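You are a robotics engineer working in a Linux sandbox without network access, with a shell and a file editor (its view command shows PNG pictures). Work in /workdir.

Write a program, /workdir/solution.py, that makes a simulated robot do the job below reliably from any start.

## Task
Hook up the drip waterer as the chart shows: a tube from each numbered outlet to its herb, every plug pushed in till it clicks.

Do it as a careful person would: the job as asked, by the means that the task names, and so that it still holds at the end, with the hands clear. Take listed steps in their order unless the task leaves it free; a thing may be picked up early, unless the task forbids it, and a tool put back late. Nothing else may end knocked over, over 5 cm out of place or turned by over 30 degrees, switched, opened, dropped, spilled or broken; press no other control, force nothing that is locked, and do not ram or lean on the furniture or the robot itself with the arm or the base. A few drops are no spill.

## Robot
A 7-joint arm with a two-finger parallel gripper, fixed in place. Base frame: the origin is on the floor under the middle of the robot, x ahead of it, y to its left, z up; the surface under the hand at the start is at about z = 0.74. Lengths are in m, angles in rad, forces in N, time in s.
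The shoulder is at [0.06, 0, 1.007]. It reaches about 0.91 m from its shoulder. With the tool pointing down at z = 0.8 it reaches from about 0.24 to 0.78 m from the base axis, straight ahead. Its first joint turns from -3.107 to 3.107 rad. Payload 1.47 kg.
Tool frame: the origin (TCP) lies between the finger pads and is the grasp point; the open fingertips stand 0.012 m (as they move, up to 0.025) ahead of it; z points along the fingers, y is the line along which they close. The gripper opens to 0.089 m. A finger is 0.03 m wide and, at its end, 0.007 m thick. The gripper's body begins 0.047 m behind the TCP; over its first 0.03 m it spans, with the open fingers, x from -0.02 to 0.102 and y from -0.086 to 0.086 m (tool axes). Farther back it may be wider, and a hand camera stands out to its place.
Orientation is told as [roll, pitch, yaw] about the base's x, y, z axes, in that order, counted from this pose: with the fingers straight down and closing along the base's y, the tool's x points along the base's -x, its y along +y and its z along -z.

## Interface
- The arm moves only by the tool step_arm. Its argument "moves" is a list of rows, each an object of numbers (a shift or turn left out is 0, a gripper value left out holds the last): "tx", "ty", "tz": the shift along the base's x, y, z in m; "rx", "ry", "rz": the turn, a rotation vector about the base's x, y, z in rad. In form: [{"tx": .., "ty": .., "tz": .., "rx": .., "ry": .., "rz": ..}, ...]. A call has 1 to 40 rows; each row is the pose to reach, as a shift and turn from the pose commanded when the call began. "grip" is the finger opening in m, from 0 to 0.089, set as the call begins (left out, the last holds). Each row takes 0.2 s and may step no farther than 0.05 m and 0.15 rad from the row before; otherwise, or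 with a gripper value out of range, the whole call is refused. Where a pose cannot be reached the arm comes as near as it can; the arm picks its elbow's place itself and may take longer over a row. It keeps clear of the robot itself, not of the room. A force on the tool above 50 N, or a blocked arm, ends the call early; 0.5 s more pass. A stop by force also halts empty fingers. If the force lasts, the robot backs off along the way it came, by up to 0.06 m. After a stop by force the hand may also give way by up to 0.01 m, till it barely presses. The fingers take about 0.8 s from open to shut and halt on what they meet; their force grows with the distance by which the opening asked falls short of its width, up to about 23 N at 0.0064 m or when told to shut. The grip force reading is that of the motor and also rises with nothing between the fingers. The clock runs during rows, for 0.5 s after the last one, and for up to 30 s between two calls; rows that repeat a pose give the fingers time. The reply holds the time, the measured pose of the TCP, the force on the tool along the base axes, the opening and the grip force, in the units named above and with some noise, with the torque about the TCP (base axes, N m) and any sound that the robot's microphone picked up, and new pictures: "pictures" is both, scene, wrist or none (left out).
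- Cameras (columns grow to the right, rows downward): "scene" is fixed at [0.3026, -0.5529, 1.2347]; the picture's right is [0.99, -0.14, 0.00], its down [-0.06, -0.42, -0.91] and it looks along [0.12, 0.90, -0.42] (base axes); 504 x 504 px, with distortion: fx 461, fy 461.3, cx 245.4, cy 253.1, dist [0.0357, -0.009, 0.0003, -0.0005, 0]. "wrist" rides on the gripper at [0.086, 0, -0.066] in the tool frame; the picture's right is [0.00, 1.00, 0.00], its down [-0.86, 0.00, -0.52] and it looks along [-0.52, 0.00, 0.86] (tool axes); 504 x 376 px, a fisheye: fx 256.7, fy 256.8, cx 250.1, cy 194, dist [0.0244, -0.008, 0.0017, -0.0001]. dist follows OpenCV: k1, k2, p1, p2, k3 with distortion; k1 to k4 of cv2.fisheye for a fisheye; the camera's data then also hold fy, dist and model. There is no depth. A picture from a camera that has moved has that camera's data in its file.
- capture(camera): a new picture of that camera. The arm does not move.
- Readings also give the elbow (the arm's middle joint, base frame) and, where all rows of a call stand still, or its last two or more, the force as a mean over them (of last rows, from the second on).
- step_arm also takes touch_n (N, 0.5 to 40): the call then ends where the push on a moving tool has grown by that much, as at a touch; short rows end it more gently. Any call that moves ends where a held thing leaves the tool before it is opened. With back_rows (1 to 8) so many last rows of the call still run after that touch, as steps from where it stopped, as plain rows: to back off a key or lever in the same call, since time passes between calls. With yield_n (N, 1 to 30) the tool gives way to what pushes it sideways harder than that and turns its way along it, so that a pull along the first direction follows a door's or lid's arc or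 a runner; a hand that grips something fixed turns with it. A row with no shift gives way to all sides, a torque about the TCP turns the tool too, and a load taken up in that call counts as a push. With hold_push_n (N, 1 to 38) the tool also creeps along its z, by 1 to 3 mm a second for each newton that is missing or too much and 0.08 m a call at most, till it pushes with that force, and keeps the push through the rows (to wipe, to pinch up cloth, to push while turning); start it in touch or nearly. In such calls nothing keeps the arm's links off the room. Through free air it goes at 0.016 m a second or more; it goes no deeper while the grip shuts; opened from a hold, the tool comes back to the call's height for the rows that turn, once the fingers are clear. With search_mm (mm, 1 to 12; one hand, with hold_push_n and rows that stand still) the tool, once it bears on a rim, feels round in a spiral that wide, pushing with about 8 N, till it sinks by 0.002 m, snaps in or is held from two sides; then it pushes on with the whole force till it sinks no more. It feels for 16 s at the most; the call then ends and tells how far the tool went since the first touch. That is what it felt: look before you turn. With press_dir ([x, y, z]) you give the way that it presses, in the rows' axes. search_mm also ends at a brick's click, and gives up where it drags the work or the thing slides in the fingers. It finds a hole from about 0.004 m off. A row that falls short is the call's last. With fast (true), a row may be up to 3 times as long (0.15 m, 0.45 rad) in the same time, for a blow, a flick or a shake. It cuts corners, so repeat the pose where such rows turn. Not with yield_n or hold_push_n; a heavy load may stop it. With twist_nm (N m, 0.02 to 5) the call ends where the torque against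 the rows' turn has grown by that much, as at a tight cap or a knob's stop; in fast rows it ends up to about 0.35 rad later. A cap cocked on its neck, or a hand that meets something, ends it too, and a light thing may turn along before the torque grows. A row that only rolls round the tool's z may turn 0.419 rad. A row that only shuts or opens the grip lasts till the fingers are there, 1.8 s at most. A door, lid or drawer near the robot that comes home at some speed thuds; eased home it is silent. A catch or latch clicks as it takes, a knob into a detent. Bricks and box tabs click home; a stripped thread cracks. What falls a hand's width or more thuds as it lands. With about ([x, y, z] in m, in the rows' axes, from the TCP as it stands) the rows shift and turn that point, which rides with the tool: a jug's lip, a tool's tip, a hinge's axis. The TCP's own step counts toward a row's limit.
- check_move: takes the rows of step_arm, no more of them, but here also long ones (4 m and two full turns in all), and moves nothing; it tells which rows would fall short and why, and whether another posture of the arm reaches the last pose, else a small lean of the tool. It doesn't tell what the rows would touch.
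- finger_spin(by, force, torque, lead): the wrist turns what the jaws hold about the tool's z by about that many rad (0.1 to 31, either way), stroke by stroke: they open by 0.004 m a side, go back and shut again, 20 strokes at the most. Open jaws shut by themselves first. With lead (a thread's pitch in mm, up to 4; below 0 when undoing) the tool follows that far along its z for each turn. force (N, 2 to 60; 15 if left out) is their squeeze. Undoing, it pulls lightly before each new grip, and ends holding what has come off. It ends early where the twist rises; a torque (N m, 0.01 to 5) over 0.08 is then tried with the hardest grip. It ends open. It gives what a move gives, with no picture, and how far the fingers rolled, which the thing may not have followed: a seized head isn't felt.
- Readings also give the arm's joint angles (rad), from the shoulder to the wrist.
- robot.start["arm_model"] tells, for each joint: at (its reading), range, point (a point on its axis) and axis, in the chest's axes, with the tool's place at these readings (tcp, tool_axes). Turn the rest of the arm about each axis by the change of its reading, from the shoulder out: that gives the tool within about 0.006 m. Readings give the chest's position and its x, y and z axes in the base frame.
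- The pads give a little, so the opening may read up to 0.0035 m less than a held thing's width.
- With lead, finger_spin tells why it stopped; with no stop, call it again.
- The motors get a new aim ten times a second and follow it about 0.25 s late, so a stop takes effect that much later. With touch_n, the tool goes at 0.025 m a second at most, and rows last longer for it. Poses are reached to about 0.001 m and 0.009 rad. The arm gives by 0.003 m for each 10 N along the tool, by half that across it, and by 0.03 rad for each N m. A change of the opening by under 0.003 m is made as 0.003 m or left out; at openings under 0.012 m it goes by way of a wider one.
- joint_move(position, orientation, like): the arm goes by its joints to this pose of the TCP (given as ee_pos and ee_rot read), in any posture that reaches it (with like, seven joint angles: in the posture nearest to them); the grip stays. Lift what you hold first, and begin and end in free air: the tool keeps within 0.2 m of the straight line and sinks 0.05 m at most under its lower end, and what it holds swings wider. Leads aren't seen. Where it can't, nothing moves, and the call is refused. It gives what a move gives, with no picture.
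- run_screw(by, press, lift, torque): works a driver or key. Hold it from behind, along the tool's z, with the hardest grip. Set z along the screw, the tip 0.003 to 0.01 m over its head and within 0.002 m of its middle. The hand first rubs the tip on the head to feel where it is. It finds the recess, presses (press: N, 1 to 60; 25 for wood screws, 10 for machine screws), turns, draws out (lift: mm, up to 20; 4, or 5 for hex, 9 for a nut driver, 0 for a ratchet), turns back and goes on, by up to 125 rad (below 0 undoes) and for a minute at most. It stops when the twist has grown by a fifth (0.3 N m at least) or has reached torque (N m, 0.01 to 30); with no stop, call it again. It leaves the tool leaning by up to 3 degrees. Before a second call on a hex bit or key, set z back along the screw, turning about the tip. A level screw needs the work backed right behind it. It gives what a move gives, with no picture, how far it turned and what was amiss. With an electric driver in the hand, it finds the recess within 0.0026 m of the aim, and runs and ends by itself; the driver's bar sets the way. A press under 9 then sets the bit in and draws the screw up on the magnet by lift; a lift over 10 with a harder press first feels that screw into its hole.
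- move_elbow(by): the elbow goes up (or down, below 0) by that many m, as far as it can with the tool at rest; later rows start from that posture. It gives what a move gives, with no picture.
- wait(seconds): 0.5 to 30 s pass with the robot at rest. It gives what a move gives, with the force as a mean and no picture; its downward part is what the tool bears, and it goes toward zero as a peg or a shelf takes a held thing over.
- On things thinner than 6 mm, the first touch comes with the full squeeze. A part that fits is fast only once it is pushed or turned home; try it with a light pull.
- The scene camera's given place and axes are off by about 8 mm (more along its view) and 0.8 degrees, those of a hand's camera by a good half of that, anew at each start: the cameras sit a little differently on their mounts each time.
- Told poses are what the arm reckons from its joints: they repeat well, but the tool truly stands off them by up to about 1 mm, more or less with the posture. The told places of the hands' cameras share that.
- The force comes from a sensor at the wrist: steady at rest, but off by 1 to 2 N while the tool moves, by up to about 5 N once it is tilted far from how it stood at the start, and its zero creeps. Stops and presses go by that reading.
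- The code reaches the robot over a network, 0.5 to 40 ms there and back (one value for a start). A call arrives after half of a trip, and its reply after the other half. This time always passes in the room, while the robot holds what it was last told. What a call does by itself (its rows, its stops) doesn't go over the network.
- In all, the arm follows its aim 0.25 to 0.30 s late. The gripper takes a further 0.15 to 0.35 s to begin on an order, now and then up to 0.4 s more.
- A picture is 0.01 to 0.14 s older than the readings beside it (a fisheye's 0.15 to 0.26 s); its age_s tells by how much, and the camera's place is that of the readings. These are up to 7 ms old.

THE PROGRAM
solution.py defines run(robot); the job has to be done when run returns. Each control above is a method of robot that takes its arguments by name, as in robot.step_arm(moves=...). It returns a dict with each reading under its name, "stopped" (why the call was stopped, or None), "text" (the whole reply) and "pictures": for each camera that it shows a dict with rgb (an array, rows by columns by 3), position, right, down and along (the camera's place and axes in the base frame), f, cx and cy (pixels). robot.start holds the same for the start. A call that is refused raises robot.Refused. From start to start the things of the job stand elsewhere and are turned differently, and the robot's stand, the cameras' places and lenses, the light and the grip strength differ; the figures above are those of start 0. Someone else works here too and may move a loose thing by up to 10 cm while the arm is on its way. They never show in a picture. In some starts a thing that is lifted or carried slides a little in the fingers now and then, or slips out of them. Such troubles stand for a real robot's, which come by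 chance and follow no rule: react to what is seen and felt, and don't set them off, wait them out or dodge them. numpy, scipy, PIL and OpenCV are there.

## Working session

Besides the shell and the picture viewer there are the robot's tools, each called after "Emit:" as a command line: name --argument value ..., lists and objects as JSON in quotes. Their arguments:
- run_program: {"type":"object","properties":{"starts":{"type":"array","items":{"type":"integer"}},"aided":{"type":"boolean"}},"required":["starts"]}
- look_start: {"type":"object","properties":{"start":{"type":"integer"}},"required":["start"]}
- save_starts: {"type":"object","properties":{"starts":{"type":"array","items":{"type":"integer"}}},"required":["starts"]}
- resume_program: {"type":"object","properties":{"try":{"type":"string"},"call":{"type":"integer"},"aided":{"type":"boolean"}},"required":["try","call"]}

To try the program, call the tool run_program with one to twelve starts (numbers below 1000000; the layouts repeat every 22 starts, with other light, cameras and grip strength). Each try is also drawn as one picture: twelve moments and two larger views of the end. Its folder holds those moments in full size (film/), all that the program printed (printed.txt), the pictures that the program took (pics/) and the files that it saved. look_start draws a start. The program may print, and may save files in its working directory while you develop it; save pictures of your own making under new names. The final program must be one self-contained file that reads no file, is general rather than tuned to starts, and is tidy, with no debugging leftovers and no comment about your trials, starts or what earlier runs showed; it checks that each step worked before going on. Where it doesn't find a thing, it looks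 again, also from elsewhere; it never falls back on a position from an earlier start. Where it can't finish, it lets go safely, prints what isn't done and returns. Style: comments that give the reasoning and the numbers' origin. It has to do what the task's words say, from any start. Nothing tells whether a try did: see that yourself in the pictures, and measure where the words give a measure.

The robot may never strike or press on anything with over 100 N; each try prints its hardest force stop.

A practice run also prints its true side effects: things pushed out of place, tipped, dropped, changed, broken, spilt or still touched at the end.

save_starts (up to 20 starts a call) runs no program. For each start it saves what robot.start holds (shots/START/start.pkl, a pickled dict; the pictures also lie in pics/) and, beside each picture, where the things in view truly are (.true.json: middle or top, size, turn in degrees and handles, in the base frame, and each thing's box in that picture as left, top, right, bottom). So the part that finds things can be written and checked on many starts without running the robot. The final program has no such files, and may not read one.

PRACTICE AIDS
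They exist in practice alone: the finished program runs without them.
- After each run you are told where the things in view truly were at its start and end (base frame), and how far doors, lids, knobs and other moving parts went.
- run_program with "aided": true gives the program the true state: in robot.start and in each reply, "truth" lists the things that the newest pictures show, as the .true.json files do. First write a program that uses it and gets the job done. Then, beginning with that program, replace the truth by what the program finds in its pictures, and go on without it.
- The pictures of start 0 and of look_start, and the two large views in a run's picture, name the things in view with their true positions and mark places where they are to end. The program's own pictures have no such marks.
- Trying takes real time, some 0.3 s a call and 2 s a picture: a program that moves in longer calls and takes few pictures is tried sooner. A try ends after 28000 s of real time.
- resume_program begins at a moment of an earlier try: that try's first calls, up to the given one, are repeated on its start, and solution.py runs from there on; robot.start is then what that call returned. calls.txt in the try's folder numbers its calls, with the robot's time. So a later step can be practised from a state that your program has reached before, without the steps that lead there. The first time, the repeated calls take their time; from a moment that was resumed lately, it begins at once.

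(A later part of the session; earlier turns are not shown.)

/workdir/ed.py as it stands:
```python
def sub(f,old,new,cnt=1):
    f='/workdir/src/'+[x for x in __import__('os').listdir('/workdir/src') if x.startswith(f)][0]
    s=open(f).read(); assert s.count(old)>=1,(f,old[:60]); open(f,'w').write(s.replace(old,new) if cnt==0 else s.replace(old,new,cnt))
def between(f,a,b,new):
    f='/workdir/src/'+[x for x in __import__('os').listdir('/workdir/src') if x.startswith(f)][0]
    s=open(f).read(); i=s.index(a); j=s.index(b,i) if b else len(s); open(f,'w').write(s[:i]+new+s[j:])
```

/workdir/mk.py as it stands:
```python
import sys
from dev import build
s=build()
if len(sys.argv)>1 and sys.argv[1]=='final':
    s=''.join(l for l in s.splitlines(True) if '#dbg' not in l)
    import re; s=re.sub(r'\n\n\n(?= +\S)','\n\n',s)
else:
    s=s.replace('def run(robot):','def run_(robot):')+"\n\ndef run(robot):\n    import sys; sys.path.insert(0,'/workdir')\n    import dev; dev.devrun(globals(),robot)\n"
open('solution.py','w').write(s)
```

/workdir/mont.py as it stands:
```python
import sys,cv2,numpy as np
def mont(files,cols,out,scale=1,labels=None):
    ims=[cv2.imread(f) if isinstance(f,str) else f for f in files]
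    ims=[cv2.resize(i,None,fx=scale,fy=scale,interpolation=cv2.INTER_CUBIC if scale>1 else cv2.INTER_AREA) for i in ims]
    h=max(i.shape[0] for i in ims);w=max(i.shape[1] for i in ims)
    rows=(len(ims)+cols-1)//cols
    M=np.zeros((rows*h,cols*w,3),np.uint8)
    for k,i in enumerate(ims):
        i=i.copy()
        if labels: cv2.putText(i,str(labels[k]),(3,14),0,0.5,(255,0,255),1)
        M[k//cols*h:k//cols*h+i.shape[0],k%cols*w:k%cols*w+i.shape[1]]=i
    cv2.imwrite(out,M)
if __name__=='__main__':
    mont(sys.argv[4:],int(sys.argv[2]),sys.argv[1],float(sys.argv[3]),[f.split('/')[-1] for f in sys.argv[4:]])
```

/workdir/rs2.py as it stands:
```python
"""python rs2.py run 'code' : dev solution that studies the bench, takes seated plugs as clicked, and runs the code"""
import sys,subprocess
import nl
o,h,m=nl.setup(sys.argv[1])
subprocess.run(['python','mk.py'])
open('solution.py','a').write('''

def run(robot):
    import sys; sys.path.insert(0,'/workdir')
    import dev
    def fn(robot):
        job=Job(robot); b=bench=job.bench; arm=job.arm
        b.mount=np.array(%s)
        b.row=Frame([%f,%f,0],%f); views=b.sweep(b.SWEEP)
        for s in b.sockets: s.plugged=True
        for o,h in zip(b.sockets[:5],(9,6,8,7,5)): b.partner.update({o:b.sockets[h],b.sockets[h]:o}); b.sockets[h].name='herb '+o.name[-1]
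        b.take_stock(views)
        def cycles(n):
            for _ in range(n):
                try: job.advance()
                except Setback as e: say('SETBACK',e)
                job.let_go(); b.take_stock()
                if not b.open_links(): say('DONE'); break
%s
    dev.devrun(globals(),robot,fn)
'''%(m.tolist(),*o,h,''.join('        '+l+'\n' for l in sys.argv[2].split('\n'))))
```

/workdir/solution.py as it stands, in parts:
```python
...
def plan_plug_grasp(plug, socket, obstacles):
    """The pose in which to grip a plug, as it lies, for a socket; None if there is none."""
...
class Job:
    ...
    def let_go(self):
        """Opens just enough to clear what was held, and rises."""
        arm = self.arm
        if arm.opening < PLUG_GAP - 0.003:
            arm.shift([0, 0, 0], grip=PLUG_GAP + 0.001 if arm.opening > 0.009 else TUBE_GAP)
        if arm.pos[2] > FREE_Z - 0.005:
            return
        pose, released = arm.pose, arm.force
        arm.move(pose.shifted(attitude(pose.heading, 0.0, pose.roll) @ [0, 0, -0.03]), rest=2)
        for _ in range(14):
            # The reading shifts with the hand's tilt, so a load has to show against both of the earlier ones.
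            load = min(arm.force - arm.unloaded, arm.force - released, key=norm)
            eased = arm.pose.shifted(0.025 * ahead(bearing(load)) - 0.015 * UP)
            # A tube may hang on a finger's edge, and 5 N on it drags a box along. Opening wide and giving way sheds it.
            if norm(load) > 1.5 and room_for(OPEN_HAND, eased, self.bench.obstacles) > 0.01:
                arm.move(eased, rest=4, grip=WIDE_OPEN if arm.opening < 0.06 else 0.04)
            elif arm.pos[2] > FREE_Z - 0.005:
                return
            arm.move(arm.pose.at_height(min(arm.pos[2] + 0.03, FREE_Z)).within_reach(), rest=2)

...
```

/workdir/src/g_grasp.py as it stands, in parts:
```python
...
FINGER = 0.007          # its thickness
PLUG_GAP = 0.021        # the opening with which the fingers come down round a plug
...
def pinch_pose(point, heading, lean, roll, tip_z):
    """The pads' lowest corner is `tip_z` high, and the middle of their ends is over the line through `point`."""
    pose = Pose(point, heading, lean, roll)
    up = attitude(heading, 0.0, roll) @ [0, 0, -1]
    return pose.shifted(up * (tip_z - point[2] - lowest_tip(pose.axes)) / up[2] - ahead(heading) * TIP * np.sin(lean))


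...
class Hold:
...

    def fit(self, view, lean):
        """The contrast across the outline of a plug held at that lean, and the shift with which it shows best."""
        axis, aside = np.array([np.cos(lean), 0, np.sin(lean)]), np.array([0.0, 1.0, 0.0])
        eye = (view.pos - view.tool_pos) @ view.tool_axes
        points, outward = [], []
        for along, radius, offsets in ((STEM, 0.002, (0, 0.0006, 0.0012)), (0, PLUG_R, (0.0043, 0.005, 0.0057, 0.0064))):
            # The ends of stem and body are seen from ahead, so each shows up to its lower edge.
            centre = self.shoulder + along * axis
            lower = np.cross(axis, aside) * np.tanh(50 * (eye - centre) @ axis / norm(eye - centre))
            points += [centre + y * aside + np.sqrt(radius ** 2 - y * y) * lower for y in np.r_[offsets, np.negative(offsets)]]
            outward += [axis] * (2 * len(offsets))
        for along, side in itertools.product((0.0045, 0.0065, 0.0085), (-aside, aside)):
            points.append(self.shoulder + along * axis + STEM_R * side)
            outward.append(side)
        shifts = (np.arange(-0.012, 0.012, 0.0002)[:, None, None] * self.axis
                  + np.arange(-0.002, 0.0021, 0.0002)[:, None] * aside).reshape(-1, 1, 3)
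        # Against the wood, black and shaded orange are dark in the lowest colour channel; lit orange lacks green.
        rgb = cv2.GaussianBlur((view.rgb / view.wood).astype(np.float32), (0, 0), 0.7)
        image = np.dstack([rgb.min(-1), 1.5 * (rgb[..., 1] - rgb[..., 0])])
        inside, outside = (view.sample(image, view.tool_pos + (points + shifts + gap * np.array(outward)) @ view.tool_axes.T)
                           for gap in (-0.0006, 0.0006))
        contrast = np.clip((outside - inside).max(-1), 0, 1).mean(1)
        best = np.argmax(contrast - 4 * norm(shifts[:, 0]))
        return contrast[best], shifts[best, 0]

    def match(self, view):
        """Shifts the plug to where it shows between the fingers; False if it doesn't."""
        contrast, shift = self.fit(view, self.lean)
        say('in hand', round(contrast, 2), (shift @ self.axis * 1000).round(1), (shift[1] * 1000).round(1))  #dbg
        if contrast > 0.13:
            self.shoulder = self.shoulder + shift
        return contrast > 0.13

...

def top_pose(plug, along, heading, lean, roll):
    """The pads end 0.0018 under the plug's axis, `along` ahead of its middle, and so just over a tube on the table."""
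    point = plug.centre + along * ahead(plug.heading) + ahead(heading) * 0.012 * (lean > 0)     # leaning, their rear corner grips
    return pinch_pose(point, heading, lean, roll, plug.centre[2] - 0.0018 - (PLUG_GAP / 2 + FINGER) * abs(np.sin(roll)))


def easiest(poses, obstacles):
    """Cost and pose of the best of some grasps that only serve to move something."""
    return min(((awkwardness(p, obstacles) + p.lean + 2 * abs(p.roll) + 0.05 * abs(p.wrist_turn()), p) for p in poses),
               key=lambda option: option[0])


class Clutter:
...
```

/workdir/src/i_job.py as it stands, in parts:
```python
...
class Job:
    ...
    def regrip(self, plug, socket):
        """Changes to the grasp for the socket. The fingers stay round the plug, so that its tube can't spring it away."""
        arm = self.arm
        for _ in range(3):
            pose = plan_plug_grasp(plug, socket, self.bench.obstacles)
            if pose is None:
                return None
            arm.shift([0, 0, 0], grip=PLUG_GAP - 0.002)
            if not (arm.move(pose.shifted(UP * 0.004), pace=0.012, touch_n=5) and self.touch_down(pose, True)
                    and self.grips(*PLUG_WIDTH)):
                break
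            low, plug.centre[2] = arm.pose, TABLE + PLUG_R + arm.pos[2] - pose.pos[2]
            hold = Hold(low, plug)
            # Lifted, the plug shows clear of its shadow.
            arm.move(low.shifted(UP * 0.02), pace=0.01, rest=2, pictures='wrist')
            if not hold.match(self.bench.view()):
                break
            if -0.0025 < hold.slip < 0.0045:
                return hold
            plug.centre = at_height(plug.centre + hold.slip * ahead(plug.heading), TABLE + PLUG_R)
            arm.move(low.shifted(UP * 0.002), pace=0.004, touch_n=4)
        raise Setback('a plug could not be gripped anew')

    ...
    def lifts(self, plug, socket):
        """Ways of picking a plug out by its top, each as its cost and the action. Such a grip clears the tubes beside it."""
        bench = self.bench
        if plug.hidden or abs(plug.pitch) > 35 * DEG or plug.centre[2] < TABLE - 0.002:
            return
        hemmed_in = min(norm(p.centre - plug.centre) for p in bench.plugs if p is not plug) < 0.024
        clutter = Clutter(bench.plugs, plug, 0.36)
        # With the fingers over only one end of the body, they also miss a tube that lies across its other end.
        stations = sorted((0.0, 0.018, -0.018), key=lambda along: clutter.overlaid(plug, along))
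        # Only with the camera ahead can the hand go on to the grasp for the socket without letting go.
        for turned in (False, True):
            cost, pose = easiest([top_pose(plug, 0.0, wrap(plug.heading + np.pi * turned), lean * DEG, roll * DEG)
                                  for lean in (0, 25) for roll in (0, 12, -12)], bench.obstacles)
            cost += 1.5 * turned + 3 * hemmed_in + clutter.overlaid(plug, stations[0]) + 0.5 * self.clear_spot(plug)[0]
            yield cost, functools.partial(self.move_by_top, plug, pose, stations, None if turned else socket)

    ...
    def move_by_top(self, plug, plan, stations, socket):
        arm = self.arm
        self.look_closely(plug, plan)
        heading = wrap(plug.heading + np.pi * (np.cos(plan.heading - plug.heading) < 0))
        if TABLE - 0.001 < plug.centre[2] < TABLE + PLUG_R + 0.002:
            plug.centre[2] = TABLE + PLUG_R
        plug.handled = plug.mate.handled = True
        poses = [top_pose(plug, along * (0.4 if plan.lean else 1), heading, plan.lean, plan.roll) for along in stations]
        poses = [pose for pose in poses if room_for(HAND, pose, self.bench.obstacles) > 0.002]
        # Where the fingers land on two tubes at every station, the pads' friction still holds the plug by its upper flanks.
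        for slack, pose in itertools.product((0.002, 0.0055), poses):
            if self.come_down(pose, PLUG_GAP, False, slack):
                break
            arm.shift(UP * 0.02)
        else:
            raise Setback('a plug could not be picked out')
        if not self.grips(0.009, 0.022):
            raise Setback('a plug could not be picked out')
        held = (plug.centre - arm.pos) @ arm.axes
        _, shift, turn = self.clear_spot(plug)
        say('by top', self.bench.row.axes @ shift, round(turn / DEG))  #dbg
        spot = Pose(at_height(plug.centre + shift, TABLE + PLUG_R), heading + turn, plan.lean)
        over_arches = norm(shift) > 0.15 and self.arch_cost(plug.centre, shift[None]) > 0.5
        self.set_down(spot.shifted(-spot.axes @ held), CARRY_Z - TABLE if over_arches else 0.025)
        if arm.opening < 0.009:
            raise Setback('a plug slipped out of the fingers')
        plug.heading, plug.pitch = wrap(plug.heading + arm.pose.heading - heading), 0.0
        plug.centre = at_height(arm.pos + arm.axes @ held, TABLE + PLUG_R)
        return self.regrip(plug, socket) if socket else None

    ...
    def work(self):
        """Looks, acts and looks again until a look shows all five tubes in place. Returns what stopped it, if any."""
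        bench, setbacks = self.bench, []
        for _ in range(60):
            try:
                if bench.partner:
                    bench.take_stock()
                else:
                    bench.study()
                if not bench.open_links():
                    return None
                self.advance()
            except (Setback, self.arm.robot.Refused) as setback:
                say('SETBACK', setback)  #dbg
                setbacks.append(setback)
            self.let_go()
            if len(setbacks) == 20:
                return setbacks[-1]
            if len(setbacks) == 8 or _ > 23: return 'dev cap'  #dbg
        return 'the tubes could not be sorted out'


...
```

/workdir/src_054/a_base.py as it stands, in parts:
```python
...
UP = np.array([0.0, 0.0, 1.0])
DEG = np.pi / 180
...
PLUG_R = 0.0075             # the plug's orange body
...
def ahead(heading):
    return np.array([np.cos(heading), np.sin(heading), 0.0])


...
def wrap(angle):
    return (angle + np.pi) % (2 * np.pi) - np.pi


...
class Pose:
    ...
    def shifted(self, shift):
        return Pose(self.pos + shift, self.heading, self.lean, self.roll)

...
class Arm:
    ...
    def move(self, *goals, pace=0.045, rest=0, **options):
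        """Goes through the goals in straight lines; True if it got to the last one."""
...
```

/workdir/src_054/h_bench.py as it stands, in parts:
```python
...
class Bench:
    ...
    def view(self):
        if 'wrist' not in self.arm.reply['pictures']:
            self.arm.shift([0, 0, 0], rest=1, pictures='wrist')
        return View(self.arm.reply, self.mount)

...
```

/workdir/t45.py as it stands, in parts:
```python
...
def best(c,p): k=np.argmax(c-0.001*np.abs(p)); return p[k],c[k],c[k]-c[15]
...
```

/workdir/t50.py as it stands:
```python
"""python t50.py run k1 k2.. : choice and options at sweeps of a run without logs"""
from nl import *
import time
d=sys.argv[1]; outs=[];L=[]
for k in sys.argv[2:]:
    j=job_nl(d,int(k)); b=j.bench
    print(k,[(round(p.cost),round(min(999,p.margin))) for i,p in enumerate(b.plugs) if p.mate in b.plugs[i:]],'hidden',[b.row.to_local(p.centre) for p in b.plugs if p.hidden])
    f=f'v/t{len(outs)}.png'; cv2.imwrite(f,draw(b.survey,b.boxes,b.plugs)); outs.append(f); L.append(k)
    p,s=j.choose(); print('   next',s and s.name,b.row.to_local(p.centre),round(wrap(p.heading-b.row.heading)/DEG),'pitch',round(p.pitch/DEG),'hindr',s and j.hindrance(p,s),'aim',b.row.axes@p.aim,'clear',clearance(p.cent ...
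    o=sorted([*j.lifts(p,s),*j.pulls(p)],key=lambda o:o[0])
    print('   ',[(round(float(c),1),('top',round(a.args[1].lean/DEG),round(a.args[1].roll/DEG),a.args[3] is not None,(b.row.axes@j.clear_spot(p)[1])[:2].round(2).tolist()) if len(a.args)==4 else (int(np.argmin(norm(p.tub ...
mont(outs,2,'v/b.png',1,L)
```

```bash
cd /workdir; python - <<'E'
from ed import *
sub('g','''    def fit(self, view, lean):
        """The contrast across the outline of a plug held at that lean, and the shift with which it shows best."""''','''    def fit(self, view, lean, back=0.012):
        """The contrast across the outline of a plug held at that lean, and the shift with which it shows best."""''')
sub('g',"np.arange(-0.012, 0.012, 0.0002)","np.arange(-back, 0.012, 0.0002)")
sub('g','''    def match(self, view):
        """Shifts the plug to where it shows between the fingers; False if it doesn't."""
        contrast, shift = self.fit(view, self.lean)''','''    def match(self, view, back=0.012):
        """Shifts the plug to where it shows between the fingers, up to `back` behind its place; False if it doesn't."""
        contrast, shift = self.fit(view, self.lean, back)''')
sub('i','''            # Lifted, the plug shows clear of its shadow.
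            arm.move(low.shifted(UP * 0.02), pace=0.01, rest=2, pictures='wrist')
            if not hold.match(self.bench.view()):''','''            # Lifted, the plug shows clear of its shadow. A taut tube may have drawn it back as far as the hand went.
            arm.move(low.shifted(UP * 0.02), pace=0.01, rest=2, pictures='wrist')
            if not hold.match(self.bench.view(), 0.032):''')
between('g','def top_pose(','def easiest(','''def top_pose(plug, along, heading, lean, roll):
    """The pads end 0.0018 under the plug's axis, `along` ahead of its middle, and so just over a tube on the table."""
    if lean:    # only their rear corner grips
        point = plug.centre + 0.4 * along * ahead(plug.heading) + 0.012 * ahead(heading)
    else:
        point = plug.centre + along * ahead(plug.heading)
    # Rolled far, the lower finger stops short at the table.
    depth = min(0.0018 + (PLUG_GAP / 2 + FINGER) * abs(np.sin(roll)), PLUG_R - 0.0005)
    return pinch_pose(point, heading, lean, roll, plug.centre[2] - depth)


''')
sub('i',"top_pose(plug, along * (0.4 if plan.lean else 1), heading, plan.lean, plan.roll)","top_pose(plug, along, heading, plan.lean, plan.roll)")
sub('i','''            cost, pose = easiest([top_pose(plug, 0.0, wrap(plug.heading + np.pi * turned), lean * DEG, roll * DEG)
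                                  for lean in (0, 25) for roll in (0, 12, -12)], bench.obstacles)
''','''            heading = wrap(plug.heading + np.pi * turned)
            cost, pose = easiest([top_pose(plug, 0.0, heading, lean * DEG, roll * DEG)
                                  for lean in (0, 25) for roll in (0, 12, -12)], bench.obstacles)
            if cost == np.inf:      # close to a box, the palm only fits if the hand is tilted well away from it
                cost, pose = easiest([top_pose(plug, along, heading, lean * DEG, roll * DEG) for along in stations
                                      for lean in (0, 20, 40) for roll in (21, -21, 30, -30)], bench.obstacles)
''')
sub('i',"for _ in range(60):","for _ in range(80):")
sub('i',"if len(setbacks) == 20:","if len(setbacks) == 30:")
E
grep -n "in hand" src/*.py; python mk.py; python t50.py 054_start83 5 6 7 8 12 20 30 45 2>&1 | grep -v '^ *\(box\|stock\)' | cut -c1-260; sed -n 1,17p dev.py; sed -n 33,100p dev.py
```

```text
src/g_grasp.py:149:        say('in hand', round(contrast, 2), (shift @ self.axis * 1000).round(1), (shift[1] * 1000).round(1))  #dbg
5 [(49, 86), (38, 35), (27, 122), (36, 86), (28, 35)] hidden []
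   next outlet 2 [0.01  0.182 0.748] 73 pitch 0 hindr 1.0 aim [0. 0. 0.] clear 0.02 reach 0.67
    [(0.9, ('top', 0, -21, True, [-0.08, 0.02])), (3.2, ('top', 0, 21, False, [-0.08, 0.02])), (5.6, (29, [-0.12, -0.02])), (5.8, (36, [-0.12, -0.08])), (7.9, (40, [0.06, -0.04])), (7.9, (50, [0.06, -0.02]))]
6 [(53, 46), (42, 30), (29, 109), (33, 46), (26, 30)] hidden []
   next outlet 2 [0.017 0.175 0.748] 74 pitch 1 hindr 1.0 aim [0. 0. 0.] clear 0.017 reach 0.67
    [(1.2, ('top', 0, -30, True, [-0.09, 0.03])), (3.5, ('top', 0, 30, False, [-0.09, 0.03])), (5.9, (35, [-0.12, -0.08])), (7.4, (41, [0.02, -0.04])), (9.0, (51, [0.04, -0.02])), (9.9, (52, [-0.0, -0.04]))]
7 [(46, 46), (41, 32), (31, 111), (36, 46), (27, 32)] hidden []
   next outlet 2 [0.018 0.176 0.748] 72 pitch 2 hindr 1.0 aim [0. 0. 0.] clear 0.016 reach 0.671
    [(1.2, ('top', 0, -30, True, [-0.09, 0.03])), (3.6, ('top', 0, 30, False, [-0.09, 0.03])), (7.0, (39, [-0.04, -0.02])), (7.6, (36, [0.04, -0.04])), (9.1, (50, [0.06, -0.02])), (9.9, (53, [-0.0, -0.04]))]
8 [(54, 85), (47, 25), (35, 75), (35, 75), (33, 25)] hidden []
   next outlet 2 [0.018 0.132 0.753] 66 pitch -14 hindr 1.0 aim [0. 0. 0.] clear 0.026 reach 0.638
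    [(1.6, ('top', 0, -30, True, [-0.07, 0.03])), (5.4, (28, [-0.14, 0.0])), (7.5, (37, [-0.1, -0.04])), (8.3, (38, [-0.08, -0.02])), (8.6, (46, [0.08, 0.02])), (14.7, (53, [-0.2, 0.04]))]
12 [(52, 82), (46, 19), (35, 82), (32, 104), (32, 19)] hidden []
   next outlet 2 [0.016 0.135 0.751] 64 pitch -6 hindr 1.0 aim [0. 0. 0.] clear 0.028 reach 0.639
    [(1.6, ('top', 0, -30, True, [-0.07, 0.03])), (5.3, (25, [-0.1, 0.04])), (6.8, (37, [-0.08, -0.02])), (7.5, (38, [-0.08, -0.04])), (9.5, (46, [0.08, 0.02])), (14.2, (57, [-0.1, 0.04]))]
20 [(54, 79), (52, 22), (40, 108), (37, 79), (31, 22)] hidden []
   next outlet 2 [0.03  0.136 0.751] 61 pitch -21 hindr 1.0 aim [0. 0. 0.] clear 0.023 reach 0.649
    [(5.5, (25, [-0.14, 0.02])), (9.1, (38, [-0.06, -0.26])), (9.3, (37, [-0.06, -0.26])), (14.2, (56, [-0.14, 0.02])), (14.7, (51, [-0.26, 0.0])), (inf, ('top', 0, 21, True, [-0.08, 0.03]))]
30 [(58, 75), (50, 26), (35, 114), (37, 93), (31, 26)] hidden []
   next outlet 2 [0.027 0.139 0.752] 65 pitch -20 hindr 1.0 aim [0. 0. 0.] clear 0.025 reach 0.65
    [(2.1, ('top', 20, -30, True, [-0.08, 0.04])), (6.7, (35, [-0.1, -0.06])), (8.4, (38, [-0.06, -0.28])), (11.6, (46, [0.06, -0.02])), (14.7, (56, [-0.2, 0.0])), (inf, ('top', 0, 21, False, [-0.08, 0.04]))]
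45 [(67, 40), (50, 21), (37, 91), (38, 40), (31, 21)] hidden []
   next outlet 2 [0.031 0.14  0.752] 61 pitch -18 hindr 1.0 aim [0. 0. 0.] clear 0.02 reach 0.654
    [(6.2, (31, [-0.14, -0.04])), (6.9, (25, [-0.1, 0.04])), (9.0, (41, [-0.06, -0.24])), (11.7, (46, [0.06, -0.02])), (14.7, (55, [-0.2, 0.02])), (inf, ('top', 0, 21, True, [-0.09, 0.05]))]
import glob,json,pickle,os,sys,cv2,numpy as np
from mont import mont
def build():
    return ''.join(open(f).read() for f in sorted(glob.glob('/workdir/src/*.py')))
def load(f):
    p=json.load(open(f.replace('.png','.json'))); p['rgb']=cv2.imread(f)[...,::-1].copy(); return p
def core(g):
    open('/tmp/core_%d.py'%os.getpid(),'w').write(build()); exec(compile(build(),'/tmp/core_%d.py'%os.getpid(),'exec'),g)
def truth_plugs(s):
    P=[]
    for k in (s%22,s%22+22,s%22+44):
        for c in('wrist','scene'):
            f=f'/workdir/shots/{k}/pics/000_{c}.true.json'
            if os.path.exists(f):
                for t in json.load(open(f))['things']:
                    if t['name']=='tube plug' and all(np.linalg.norm(np.array(t['centre'])-p)>.004 for p in P): P.append(np.array(t['centre']))
    return np.array(P)
        if b.frame:
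            for lo,hi in b.blocks(): cv2.polylines(M,[c(b.frame.to_base([[lo[0],lo[1],0],[lo[0],hi[1],0],[hi[0],hi[1],0],[hi[0],lo[1],0]]))],True,(255,255,0),1,16,4)
    cols=[(0,0,255),(0,255,0),(255,80,0),(0,255,255),(255,0,255)]; k=0
    for i,p in enumerate(P):
        cv2.line(M,tuple(c(p.centre-p.axis*.013)),tuple(c(p.centre+p.axis*.024)),(0,120,255),2,16,4)
        if p.mate is not None and p.mate in P[i:]: cv2.polylines(M,[c(p.tube[:37]),c(p.mate.tube[:37])],False,cols[k%5],1,16,4); k+=1
        cv2.circle(M,tuple(c(p.centre+p.axis*.024)),32,(255,255,255),-1,16,4)
    return M[::-1,::-1][110:430,120:900].copy()
class Logged:
    """passes calls on, keeps the replies (without pixels) and a log"""
    def __init__(s,robot):
        import time
        s.r=robot; s.Refused=robot.Refused; s.start=robot.start; s.log=open('log.txt','w'); s.f=open('replies.pkl','wb'); s.n=0; s.truth={}; s.t0=time.time(); s.keep('start',{},robot.start)
    def keep(s,name,kw,r):
        q=dict(r); q['pictures']={c:{k:(cv2.imencode('.png',np.asarray(v)[...,::-1])[1] if k=='rgb' else v) for k,v in p.items()} for c,p in (r.get('pictures') or {}).items()}
        pickle.dump((name,kw,q),s.f); s.f.flush()
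    def say(s,*a):
        print(*a,file=s.log,flush=True)
    def __getattr__(s,name):
        def call(**kw):
            import time
            r=getattr(s.r,name)(**kw); s.n+=1; r['n']=s.n; s.keep(name,kw,r)
            if r.get('pictures') and r.get('truth'): s.truth[s.n]=r['truth']
            if name!='check_move' and 'ee_pos' in r:
                s.say(f"  #{s.n} {name[:4]} n{len(kw.get('moves',[]))}",{k:v for k,v in kw.items() if k not in('moves','pictures')} or '','PIC' if r.get('pictures') else '','t%.0f/%.0f'%(r['clock'],time.time()-s.t0),np.round(r['ee_pos'],4).tolist(),'F',np.round(r['wrist_force'],1).tolist(),'o',r['opening'],'j',np.round(r['joint angles'],1).tolist(),r.get('heard') or '',(r['stopped'] or '')[:60])
            else: s.say(f"  #{s.n} {name}",r.get('text','')[:200].replace('\n',' '))
            return r
        return call
def replies(d):
    out=[]; f=open(d+'/replies.pkl','rb')
    while True:
        try: name,kw,r=pickle.load(f)
        except Exception: return out
        for p in r['pictures'].values(): p['rgb']=cv2.imdecode(p['rgb'],1)[...,::-1].copy()
        out.append((name,kw,r))
def shots(d): return [r for _,_,r in replies(d) if 'wrist' in r['pictures']]
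class Replay:
    class Refused(Exception): pass
    class End(BaseException): pass
    def __init__(s,d,upto=10**9): s.q=replies(d); s.start=s.q[0][2]; s.n=0; s.upto=upto
    def say(s,*a): print(*a)
    def __getattr__(s,name):
        def call(**kw):
            s.n+=1
            if s.n>=min(len(s.q),s.upto+1) or s.q[s.n][0]!=name: raise Replay.End(s.n)
            return s.q[s.n][2]
        return call
class Pk(pickle.Pickler):
    def persistent_id(s,o):
        if isinstance(o,type) and o.__name__ in('Plug','Socket','Box','Frame'): return o.__name__
def state(d,k,g):
    class U(pickle.Unpickler):
        def persistent_load(s,n): return g[n]
    return U(open(f'{d}/state{k:02d}.pkl','rb')).load()
def true_pairs(truths):
    out=[]
    for T in truths:
        for i,t in enumerate(T):
            if t['name']=='drip tube' and [x['name'] for x in T[i+1:i+3]]==['tube plug']*2 and (i+3>=len(T) or T[i+3]['name']!='tube plug'):
                out.append((np.array(T[i+1]['centre']),np.array(T[i+2]['centre'])))
    return out
def devrun(g,robot,fn=None):
    """runs the program with logging; g = its globals"""
    import traceback
    np.set_printoptions(precision=4,suppress=True,linewidth=200)
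    if not isinstance(robot,Replay): robot=Logged(robot)
    def say(*a): robot.say(*[round(float(x),4) if isinstance(x,(float,np.floating)) else x for x in a])
    n=[0]
```

```bash
cd /workdir; for s in 83 72; do grep wait runs/054_start$s/calls.txt | awk '{printf "%d:%s(%s) ",NR+1,$1,$2}' | cut -c1-330; echo; done; python rs2.py 054_start83 'cycles(3)'; tail -22 solution.py
```

```text
2:46(167.4) 3:76(228.8) 4:119(354.8) 5:155(495.5) 6:189(560.4) 7:211(610.8) 8:242(675.1) 9:267(732.7) 10:299(800.1) 11:331(862.1) 12:363(928.9) 13:395(992.4) 14:428(1057.3) 15:462(1125.7) 16:496(1193.1) 17:518(1243.0) 18:550(1305.8) 19:572(1355.3) 20:604(1418.3) 21:631(1474.1) 22:663(1542.0) 23:695(1610.3) 24:727(1678.8) 25:759(

2:44(166.3) 3:95(318.4) 4:136(452.0) 5:196(621.6) 6:240(747.4) 7:272(853.7) 8:299(916.2) 9:332(993.1) 10:367(1073.0) 11:409(1212.2) 12:461(1321.5) 13:501(1409.7) 14:541(1495.2) 15:579(1577.0) 16:617(1656.4) 17:652(1731.3) 18:687(1811.4) 19:720(1889.5) 20:757(1972.0) 21:791(2051.2) 22:826(2129.6) 23:864(2211.1) 24:900(2286.6) 25:

    import dev; dev.devrun(globals(),robot)


def run(robot):
    import sys; sys.path.insert(0,'/workdir')
    import dev
    def fn(robot):
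        job=Job(robot); b=bench=job.bench; arm=job.arm
        b.mount=np.array([0.012605532122353807, 0.0015696616060547558, 0.0072270523548509874, -0.0013933808391556012, -0.00428257201291724, 0.005247158862650606])
        b.row=Frame([0.390419,-0.422886,0],-1.563927); views=b.sweep(b.SWEEP)
        for s in b.sockets: s.plugged=True
        for o,h in zip(b.sockets[:5],(9,6,8,7,5)): b.partner.update({o:b.sockets[h],b.sockets[h]:o}); b.sockets[h].name='herb '+o.name[-1]
        b.take_stock(views)
        def cycles(n):
            for _ in range(n):
                try: job.advance()
                except Setback as e: say('SETBACK',e)
                job.let_go(); b.take_stock()
                if not b.open_links(): say('DONE'); break
        cycles(3)

    dev.devrun(globals(),robot,fn)
```

Emit:
resume_program --try "054_start83" --call 155

```text
start 83: the program ran to its end; ended at 887 s after 152 calls; force stops 0; side effects: none; picture: runs/056_start83/film.png
truly, at the start (base frame, m): drip tube middle [0.268, -0.261, 0.745]; tube plug middle [0.557, -0.189, 0.747], turned -79.0 degrees; tube plug middle [-0.022, -0.331, 0.747], turned 105.0 degrees; drip tube middle [0.486, -0.332, 0.746]; tube plug middle [0.784, -0.336, 0.747], turned -90.0 degrees; tube plug middle [0.19, -0.352, 0.748], turned 112.0 degrees; drip tube middle [0.347, -0.244, 0.743]; tube plug middle [0.643, -0.271, 0.747], turned -91.0 degrees; tube plug middle [0.05, -0.241, 0.747], turned 96.0 degrees; drip tube middle [0.386, -0.374, 0.745]; tube plug middle [0.682, -0.398, 0.747], turned -86.0 degrees; tube plug middle [0.093, -0.322, 0.747], turned 83.0 degrees; drip tube middle [0.475, -0.341, 0.743]; tube plug middle [0.767, -0.284, 0.747], turned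 -83.0 degrees; tube plug middle [0.184, -0.404, 0.747], turned -82.0 degrees
truly, at the end (base frame, m): drip tube middle [0.268, -0.26, 0.745]; tube plug middle [0.558, -0.19, 0.748], turned -79.0 degrees; tube plug middle [-0.022, -0.333, 0.748], turned 106.0 degrees; drip tube middle [0.472, -0.327, 0.758]; tube plug middle [0.707, -0.434, 0.802], turned 3.0 degrees; tube plug middle [0.179, -0.323, 0.748], turned 97.0 degrees; drip tube middle [0.347, -0.242, 0.743]; tube plug middle [0.643, -0.271, 0.748], turned -92.0 degrees; tube plug middle [0.049, -0.231, 0.748], turned 93.0 degrees; drip tube middle [0.289, -0.327, 0.773]; tube plug middle [0.431, -0.413, 0.802], turned -178.0 degrees; tube plug middle [0.087, -0.443, 0.802], turned 176.0 degrees; drip tube middle [0.168, -0.327, 0.771]; tube plug middle [0.352, -0.42, 0.802], turned -173.0 degrees; tube plug middle [-0.023, -0.438, 0.802], turned 170.0 degrees; long herb box middle [0.082, -0.532, 0.826], turned 178.0 degrees
```

```bash
cd /workdir; grep -v '^  #' runs/056_start83/log.txt | grep -v '^twist\|^cube' | cut -c1-200 | head -40; python rs2.py 054_start72 'cycles(5)'
```

```text
stock 1 views 6 hid 0 [(50, 43, 'SS'), (39, 33, 'S'), (29, 114, ''), (30, 33, ''), (36, 43, '')] boxes [[8, 2], [32, -305], [29, 257]]
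== next outlet 2 [0.012 0.183 0.748] 72 1.0
rearrange 0 [(0.91, 'top'), (3.29, 'topX'), (5.48, 35), (6.55, 27), (8.03, 39), (8.26, 50)]
close 0.88 [0.  0.8 1.2] z 9.7 turn -0 pitch -0
touch [ 0.2  0.1 -0.9] False
grip 0.014
by top [-0.0761  0.0247  0.    ] 24
touch [-0.5  0.3  0.2] True
grip 0.0148
in hand 0.38 -2.6 0.2
touch [ 0.2 -1.1  0.4] True
grip 0.0148
in hand 0.38 -0.2 0.2
tug -0.05 0.5627
tug -0.045 2.0348
in hand 0.6 0.0 -0.2
dip 0 0.72 [0.2 0.  0. ]
felt 0.2
enter [-5.6 -0.4  0.7] [-5.1 -0.5  1.7]
stock 2 views 6 hid 0 [(55, 151, 'SS'), (53, 102, 'SS'), (25, 248, ''), (36, 102, ''), (26, 151, '')] boxes [[9, 1], [33, -305], [30, 257]]
== next herb 3 [-0.023  0.28   0.748] 81 0.0
close 0.88 [0.5 2.7 0.8] z 8.5 turn -0 pitch 1
free 0.03 True lean 14 stretch 0.59
touch [-0.   0.2  0.2] True
grip 0.0143
in hand 0.78 0.0 0.0
dip 2 0.76 [0.2 0.2 0. ]
felt 0.1
enter [-6.   0.5  0.3] [-3.8 -1.6  1.2]
stock 3 views 6 hid 0 [(58, 243, 'SS'), (69, 155, 'SS'), (42, 199, 'S'), (35, 155, ''), (28, 199, '')] boxes [[9, 1], [33, -305], [31, 257]]
== next outlet 3 [-0.065 -0.226  0.747] -79 1.0
rearrange 0 [(1.49, 'top'), (2.99, 'topX'), (3.94, 26), (4.84, 3), (5.02, 31), (5.11, 10), (6.71, 23)]
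close 0.72 [-1.1  0.2 -6.6] z 0.5 turn -2 pitch 2
touch [-0.1  0.6 -0.1] False
grip 0.0143
by top [0.0276 0.0757 0.    ] 13
touch [ 0.6 -0.3  0.3] True
grip 0.0143
in hand 0.36 -8.0 0.0
touch [0.1 0.5 0.6] True
```

Emit:
resume_program --try "054_start72" --call 461

```text
start 72: the program ran to its end; ended at 1820 s after 243 calls; force stops 0; side effects: none; picture: runs/057_start72/film.png
truly, at the start (base frame, m): drip tube middle [0.401, 0.183, 0.745]; tube plug middle [0.416, 0.481, 0.747], turned 179.0 degrees; tube plug middle [0.388, -0.114, 0.747], turned 3.0 degrees; drip tube middle [0.265, 0.253, 0.743]; tube plug middle [0.252, 0.551, 0.747], turned 2.0 degrees; tube plug middle [0.278, -0.045, 0.747], turned -177.0 degrees; drip tube middle [0.344, 0.344, 0.745]; tube plug middle [0.346, 0.643, 0.747], turned 3.0 degrees; tube plug middle [0.341, 0.046, 0.747], turned -177.0 degrees; drip tube middle [0.345, 0.342, 0.744]; tube plug middle [0.305, 0.638, 0.747], turned 54.0 degrees; tube plug middle [0.393, 0.048, 0.748], turned -11.0 degrees; drip tube middle [0.397, 0.255, 0.743]; tube plug middle [0.364, 0.552, 0.747], turned 1.0 degrees; tube plug middle [0.438, -0.04, 0.747], turned -174.0 degrees; drip waterer middle [0.572, 0.303, 0.816], turned -90.0 degrees
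truly, at the end (base frame, m): drip tube middle [0.37, 0.153, 0.764]; tube plug middle [0.468, 0.344, 0.802], turned 89.0 degrees; tube plug middle [0.493, -0.016, 0.802], turned 95.0 degrees; drip tube middle [0.272, 0.014, 0.743]; tube plug middle [0.248, 0.312, 0.748], turned 5.0 degrees; drip tube middle [0.324, 0.424, 0.768]; tube plug middle [0.458, 0.589, 0.802], turned -62.0 degrees; tube plug middle [0.468, 0.304, 0.801], turned -92.0 degrees; drip tube middle [0.341, 0.308, 0.767]; tube plug middle [0.505, 0.479, 0.802], turned -69.0 degrees; tube plug middle [0.346, 0.104, 0.751], turned -126.0 degrees; drip tube middle [0.367, 0.069, 0.766]; tube plug middle [0.467, 0.264, 0.802], turned -88.0 degrees; tube plug middle [0.498, -0.124, 0.802], turned -94.0 degrees; short herb box middle [0.563, 0.571, 0.826], turned -67.0 degrees
```

```bash
cd /workdir; grep -v '^  #' runs/057_start72/log.txt | grep -v '^twist\|^cube' | cut -c1-170; ls runs | tail -4
```

```text
stock 1 views 11 hid 1 [(43, 35, 'SS'), (37, 35, 'SS'), (39, 37, 'SS'), (80, 41, 'S'), (45, 37, '')] boxes [[-5, -3], [3, -322], [21, 231]]
== next outlet 1 [-0.155 -0.164  0.757] -19 1.0
rearrange 0 [(0.32, 'top'), (1.9, 'topX'), (2.3, 37), (2.32, 38), (4.91, 28), (4.97, 7), (5.5, 20), (5.57, 10)]
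close 0.87 [-0.6 -0.1 -0.9] z 16.2 turn -0 pitch -10
touch [-0.1  0.1 -0.3] False
grip 0.0149
by top [ 0.0564 -0.0511  0.    ] -7
touch [0.3 0.1 0.3] True
grip 0.0143
in hand 0.25 -27.4 0.0
touch [ 0.4 -0.   1. ] True
grip 0.0143
in hand 0.22 -14.8 0.0
touch [0.2 0.  0.1] True
grip 0.0149
in hand 0.27 -5.6 0.0
SETBACK a plug could not be gripped anew
stock 2 views 11 hid 1 [(39, 84, 'SS'), (41, 100, 'SS'), (37, 75, 'SS'), (90, 78, 'S'), (45, 75, '')] boxes [[-5, -4], [3, -322], [21, 232]]
== next outlet 1 [-0.143 -0.197  0.749] -31 0.49
close 0.87 [-0.5  0.3 -0.1] z 9.2 turn 1 pitch -14
free 0.0135 False lean -4 stretch 0.24
rearrange 0 [(0.15, 'top'), (1.5, 36), (1.71, 38), (1.73, 'topX'), (2.77, 25), (5.05, 3), (5.58, 17), (6.53, 15)]
close 0.87 [ 0.3  0.2 -1. ] z 8.2 turn 0 pitch -10
touch [-0.3 -0.1  0.4] False
grip 0.0149
by top [ 0.0262 -0.0146  0.    ] 0
touch [ 0.6 -0.5  0.2] True
grip 0.0143
in hand 0.23 -15.8 0.0
touch [0.4 0.1 0.4] True
grip 0.0143
in hand 0.25 -12.6 0.0
touch [0.1 0.3 0.3] True
grip 0.0149
in hand 0.3 -4.6 0.0
SETBACK a plug could not be gripped anew
stock 3 views 11 hid 1 [(38, 127, 'SS'), (39, 174, 'SS'), (37, 125, 'SS'), (79, 90, 'S'), (46, 90, '')] boxes [[-5, -3], [3, -321], [21, 231]]
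== next outlet 1 [-0.145 -0.201  0.75 ] -32 1.0
rearrange 1 [(0.17, 'top'), (1.52, 37), (1.68, 38), (1.75, 'topX'), (4.85, 11), (4.85, 8), (5.3, 26), (6.93, 23)]
close 0.87 [-0.9  0.2 -1.9] z 7.7 turn 2 pitch -13
touch [0.  0.6 0.6] False
grip 0.0149
by top [ 0.026 -0.015  0.   ] 0
touch [-0.1 -0.6  0.1] True
grip 0.0143
in hand 0.24 -13.6 0.0
touch [ 0.  -0.1  0.2] True
grip 0.0149
in hand 0.24 -9.0 0.2
touch [0.5 1.  0.2] True
grip 0.0149
in hand 0.28 -2.8 0.0
SETBACK a plug could not be gripped anew
stock 4 views 11 hid 1 [(39, 178, 'SS'), (40, 217, 'SS'), (35, 169, 'SS'), (99, 68, 'S'), (46, 68, '')] boxes [[-6, -3], [3, -322], [20, 231]]
== next outlet 1 [-0.146 -0.206  0.75 ] -37 1.0
rearrange 2 [(0.16, 'top'), (1.46, 20), (1.66, 34), (1.73, 'topX'), (1.81, 37), (5.02, 3), (5.68, 27), (6.01, 16)]
by tube [0.041  0.0179 0.    ]
tube at [-0.17  -0.049  0.756] 0.7722 0.0 0.021
touch [ 0.3  0.4 -0.6] True
grip 0.0043
hooked [-1.3 -0.6  0.5]
stock 5 views 11 hid 1 [(40, 221, 'SS'), (37, 252, 'SS'), (37, 202, 'SS'), (97, 70, 'S'), (45, 70, '')] boxes [[-5, -4], [3, -322], [19, 230]]
== next outlet 1 [-0.143 -0.202  0.749] -35 1.0
rearrange 3 [(0.15, 'top'), (1.52, 21), (1.62, 35), (1.72, 'topX'), (1.88, 38), (2.09, 24), (4.98, 3), (6.59, 15)]
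by tube [ 0.0599 -0.0031  0.    ]
tube at [-0.178  0.059  0.753] 0.7351 0.0005 0.021
touch [ 0.8  0.2 -0.6] True
grip 0.0043
stock 6 views 11 hid 1 [(40, 237, 'SS'), (40, 240, 'SS'), (41, 239, 'SS'), (91, 79, 'S'), (46, 79, '')] boxes [[-5, -3], [3, -322], [20, 231]]
054_start83
054_start87
056_start83
057_start72
```

```bash
cd /workdir; python - <<'E'
from ed import *
sub('i','''        arm = self.arm
        for _ in range(3):
            pose = plan_plug_grasp(plug, socket, self.bench.obstacles)''','''        arm = self.arm
        for _ in range(6):
            pose = plan_plug_grasp(plug, socket, self.bench.obstacles)''')
E
python mk.py final; python -c "import solution"; grep -n "dbg\|say(\|import dev\|open(" solution.py; awk 'length>132' solution.py; diff final_055.py solution.py; cp solution.py final_058.py; cp -r src src_058
```

```text
1101c1101
<     def fit(self, view, lean):
---
>     def fit(self, view, lean, back=0.012):
1115c1115
<         shifts = (np.arange(-0.012, 0.012, 0.0002)[:, None, None] * self.axis
---
>         shifts = (np.arange(-back, 0.012, 0.0002)[:, None, None] * self.axis
1126,1128c1126,1128
<     def match(self, view):
<         """Shifts the plug to where it shows between the fingers; False if it doesn't."""
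<         contrast, shift = self.fit(view, self.lean)
---
>     def match(self, view, back=0.012):
>         """Shifts the plug to where it shows between the fingers, up to `back` behind its place; False if it doesn't."""
>         contrast, shift = self.fit(view, self.lean, back)
1184,1185c1184,1190
<     point = plug.centre + along * ahead(plug.heading) + ahead(heading) * 0.012 * (lean > 0)     # leaning, their rear corner grips
<     return pinch_pose(point, heading, lean, roll, plug.centre[2] - 0.0018 - (PLUG_GAP / 2 + FINGER) * abs(np.sin(roll)))
---
>     if lean:    # only their rear corner grips
>         point = plug.centre + 0.4 * along * ahead(plug.heading) + 0.012 * ahead(heading)
>     else:
>         point = plug.centre + along * ahead(plug.heading)
>     # Rolled far, the lower finger stops short at the table.
>     depth = min(0.0018 + (PLUG_GAP / 2 + FINGER) * abs(np.sin(roll)), PLUG_R - 0.0005)
>     return pinch_pose(point, heading, lean, roll, plug.centre[2] - depth)
1610c1615
<         for _ in range(3):
---
>         for _ in range(6):
1620c1625
<             # Lifted, the plug shows clear of its shadow.
---
>             # Lifted, the plug shows clear of its shadow. A taut tube may have drawn it back as far as the hand went.
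1622c1627
<             if not hold.match(self.bench.view()):
---
>             if not hold.match(self.bench.view(), 0.032):
1687c1692,1693
<             cost, pose = easiest([top_pose(plug, 0.0, wrap(plug.heading + np.pi * turned), lean * DEG, roll * DEG)
---
>             heading = wrap(plug.heading + np.pi * turned)
>             cost, pose = easiest([top_pose(plug, 0.0, heading, lean * DEG, roll * DEG)
1688a1695,1697
>             if cost == np.inf:      # close to a box, the palm only fits if the hand is tilted well away from it
>                 cost, pose = easiest([top_pose(plug, along, heading, lean * DEG, roll * DEG) for along in stations
>                                       for lean in (0, 20, 40) for roll in (21, -21, 30, -30)], bench.obstacles)
1746c1755
<         poses = [top_pose(plug, along * (0.4 if plan.lean else 1), heading, plan.lean, plan.roll) for along in stations]
---
>         poses = [top_pose(plug, along, heading, plan.lean, plan.roll) for along in stations]
2060c2069
<         for _ in range(60):
---
>         for _ in range(80):
2072c2081
<             if len(setbacks) == 20:
---
>             if len(setbacks) == 30:
```

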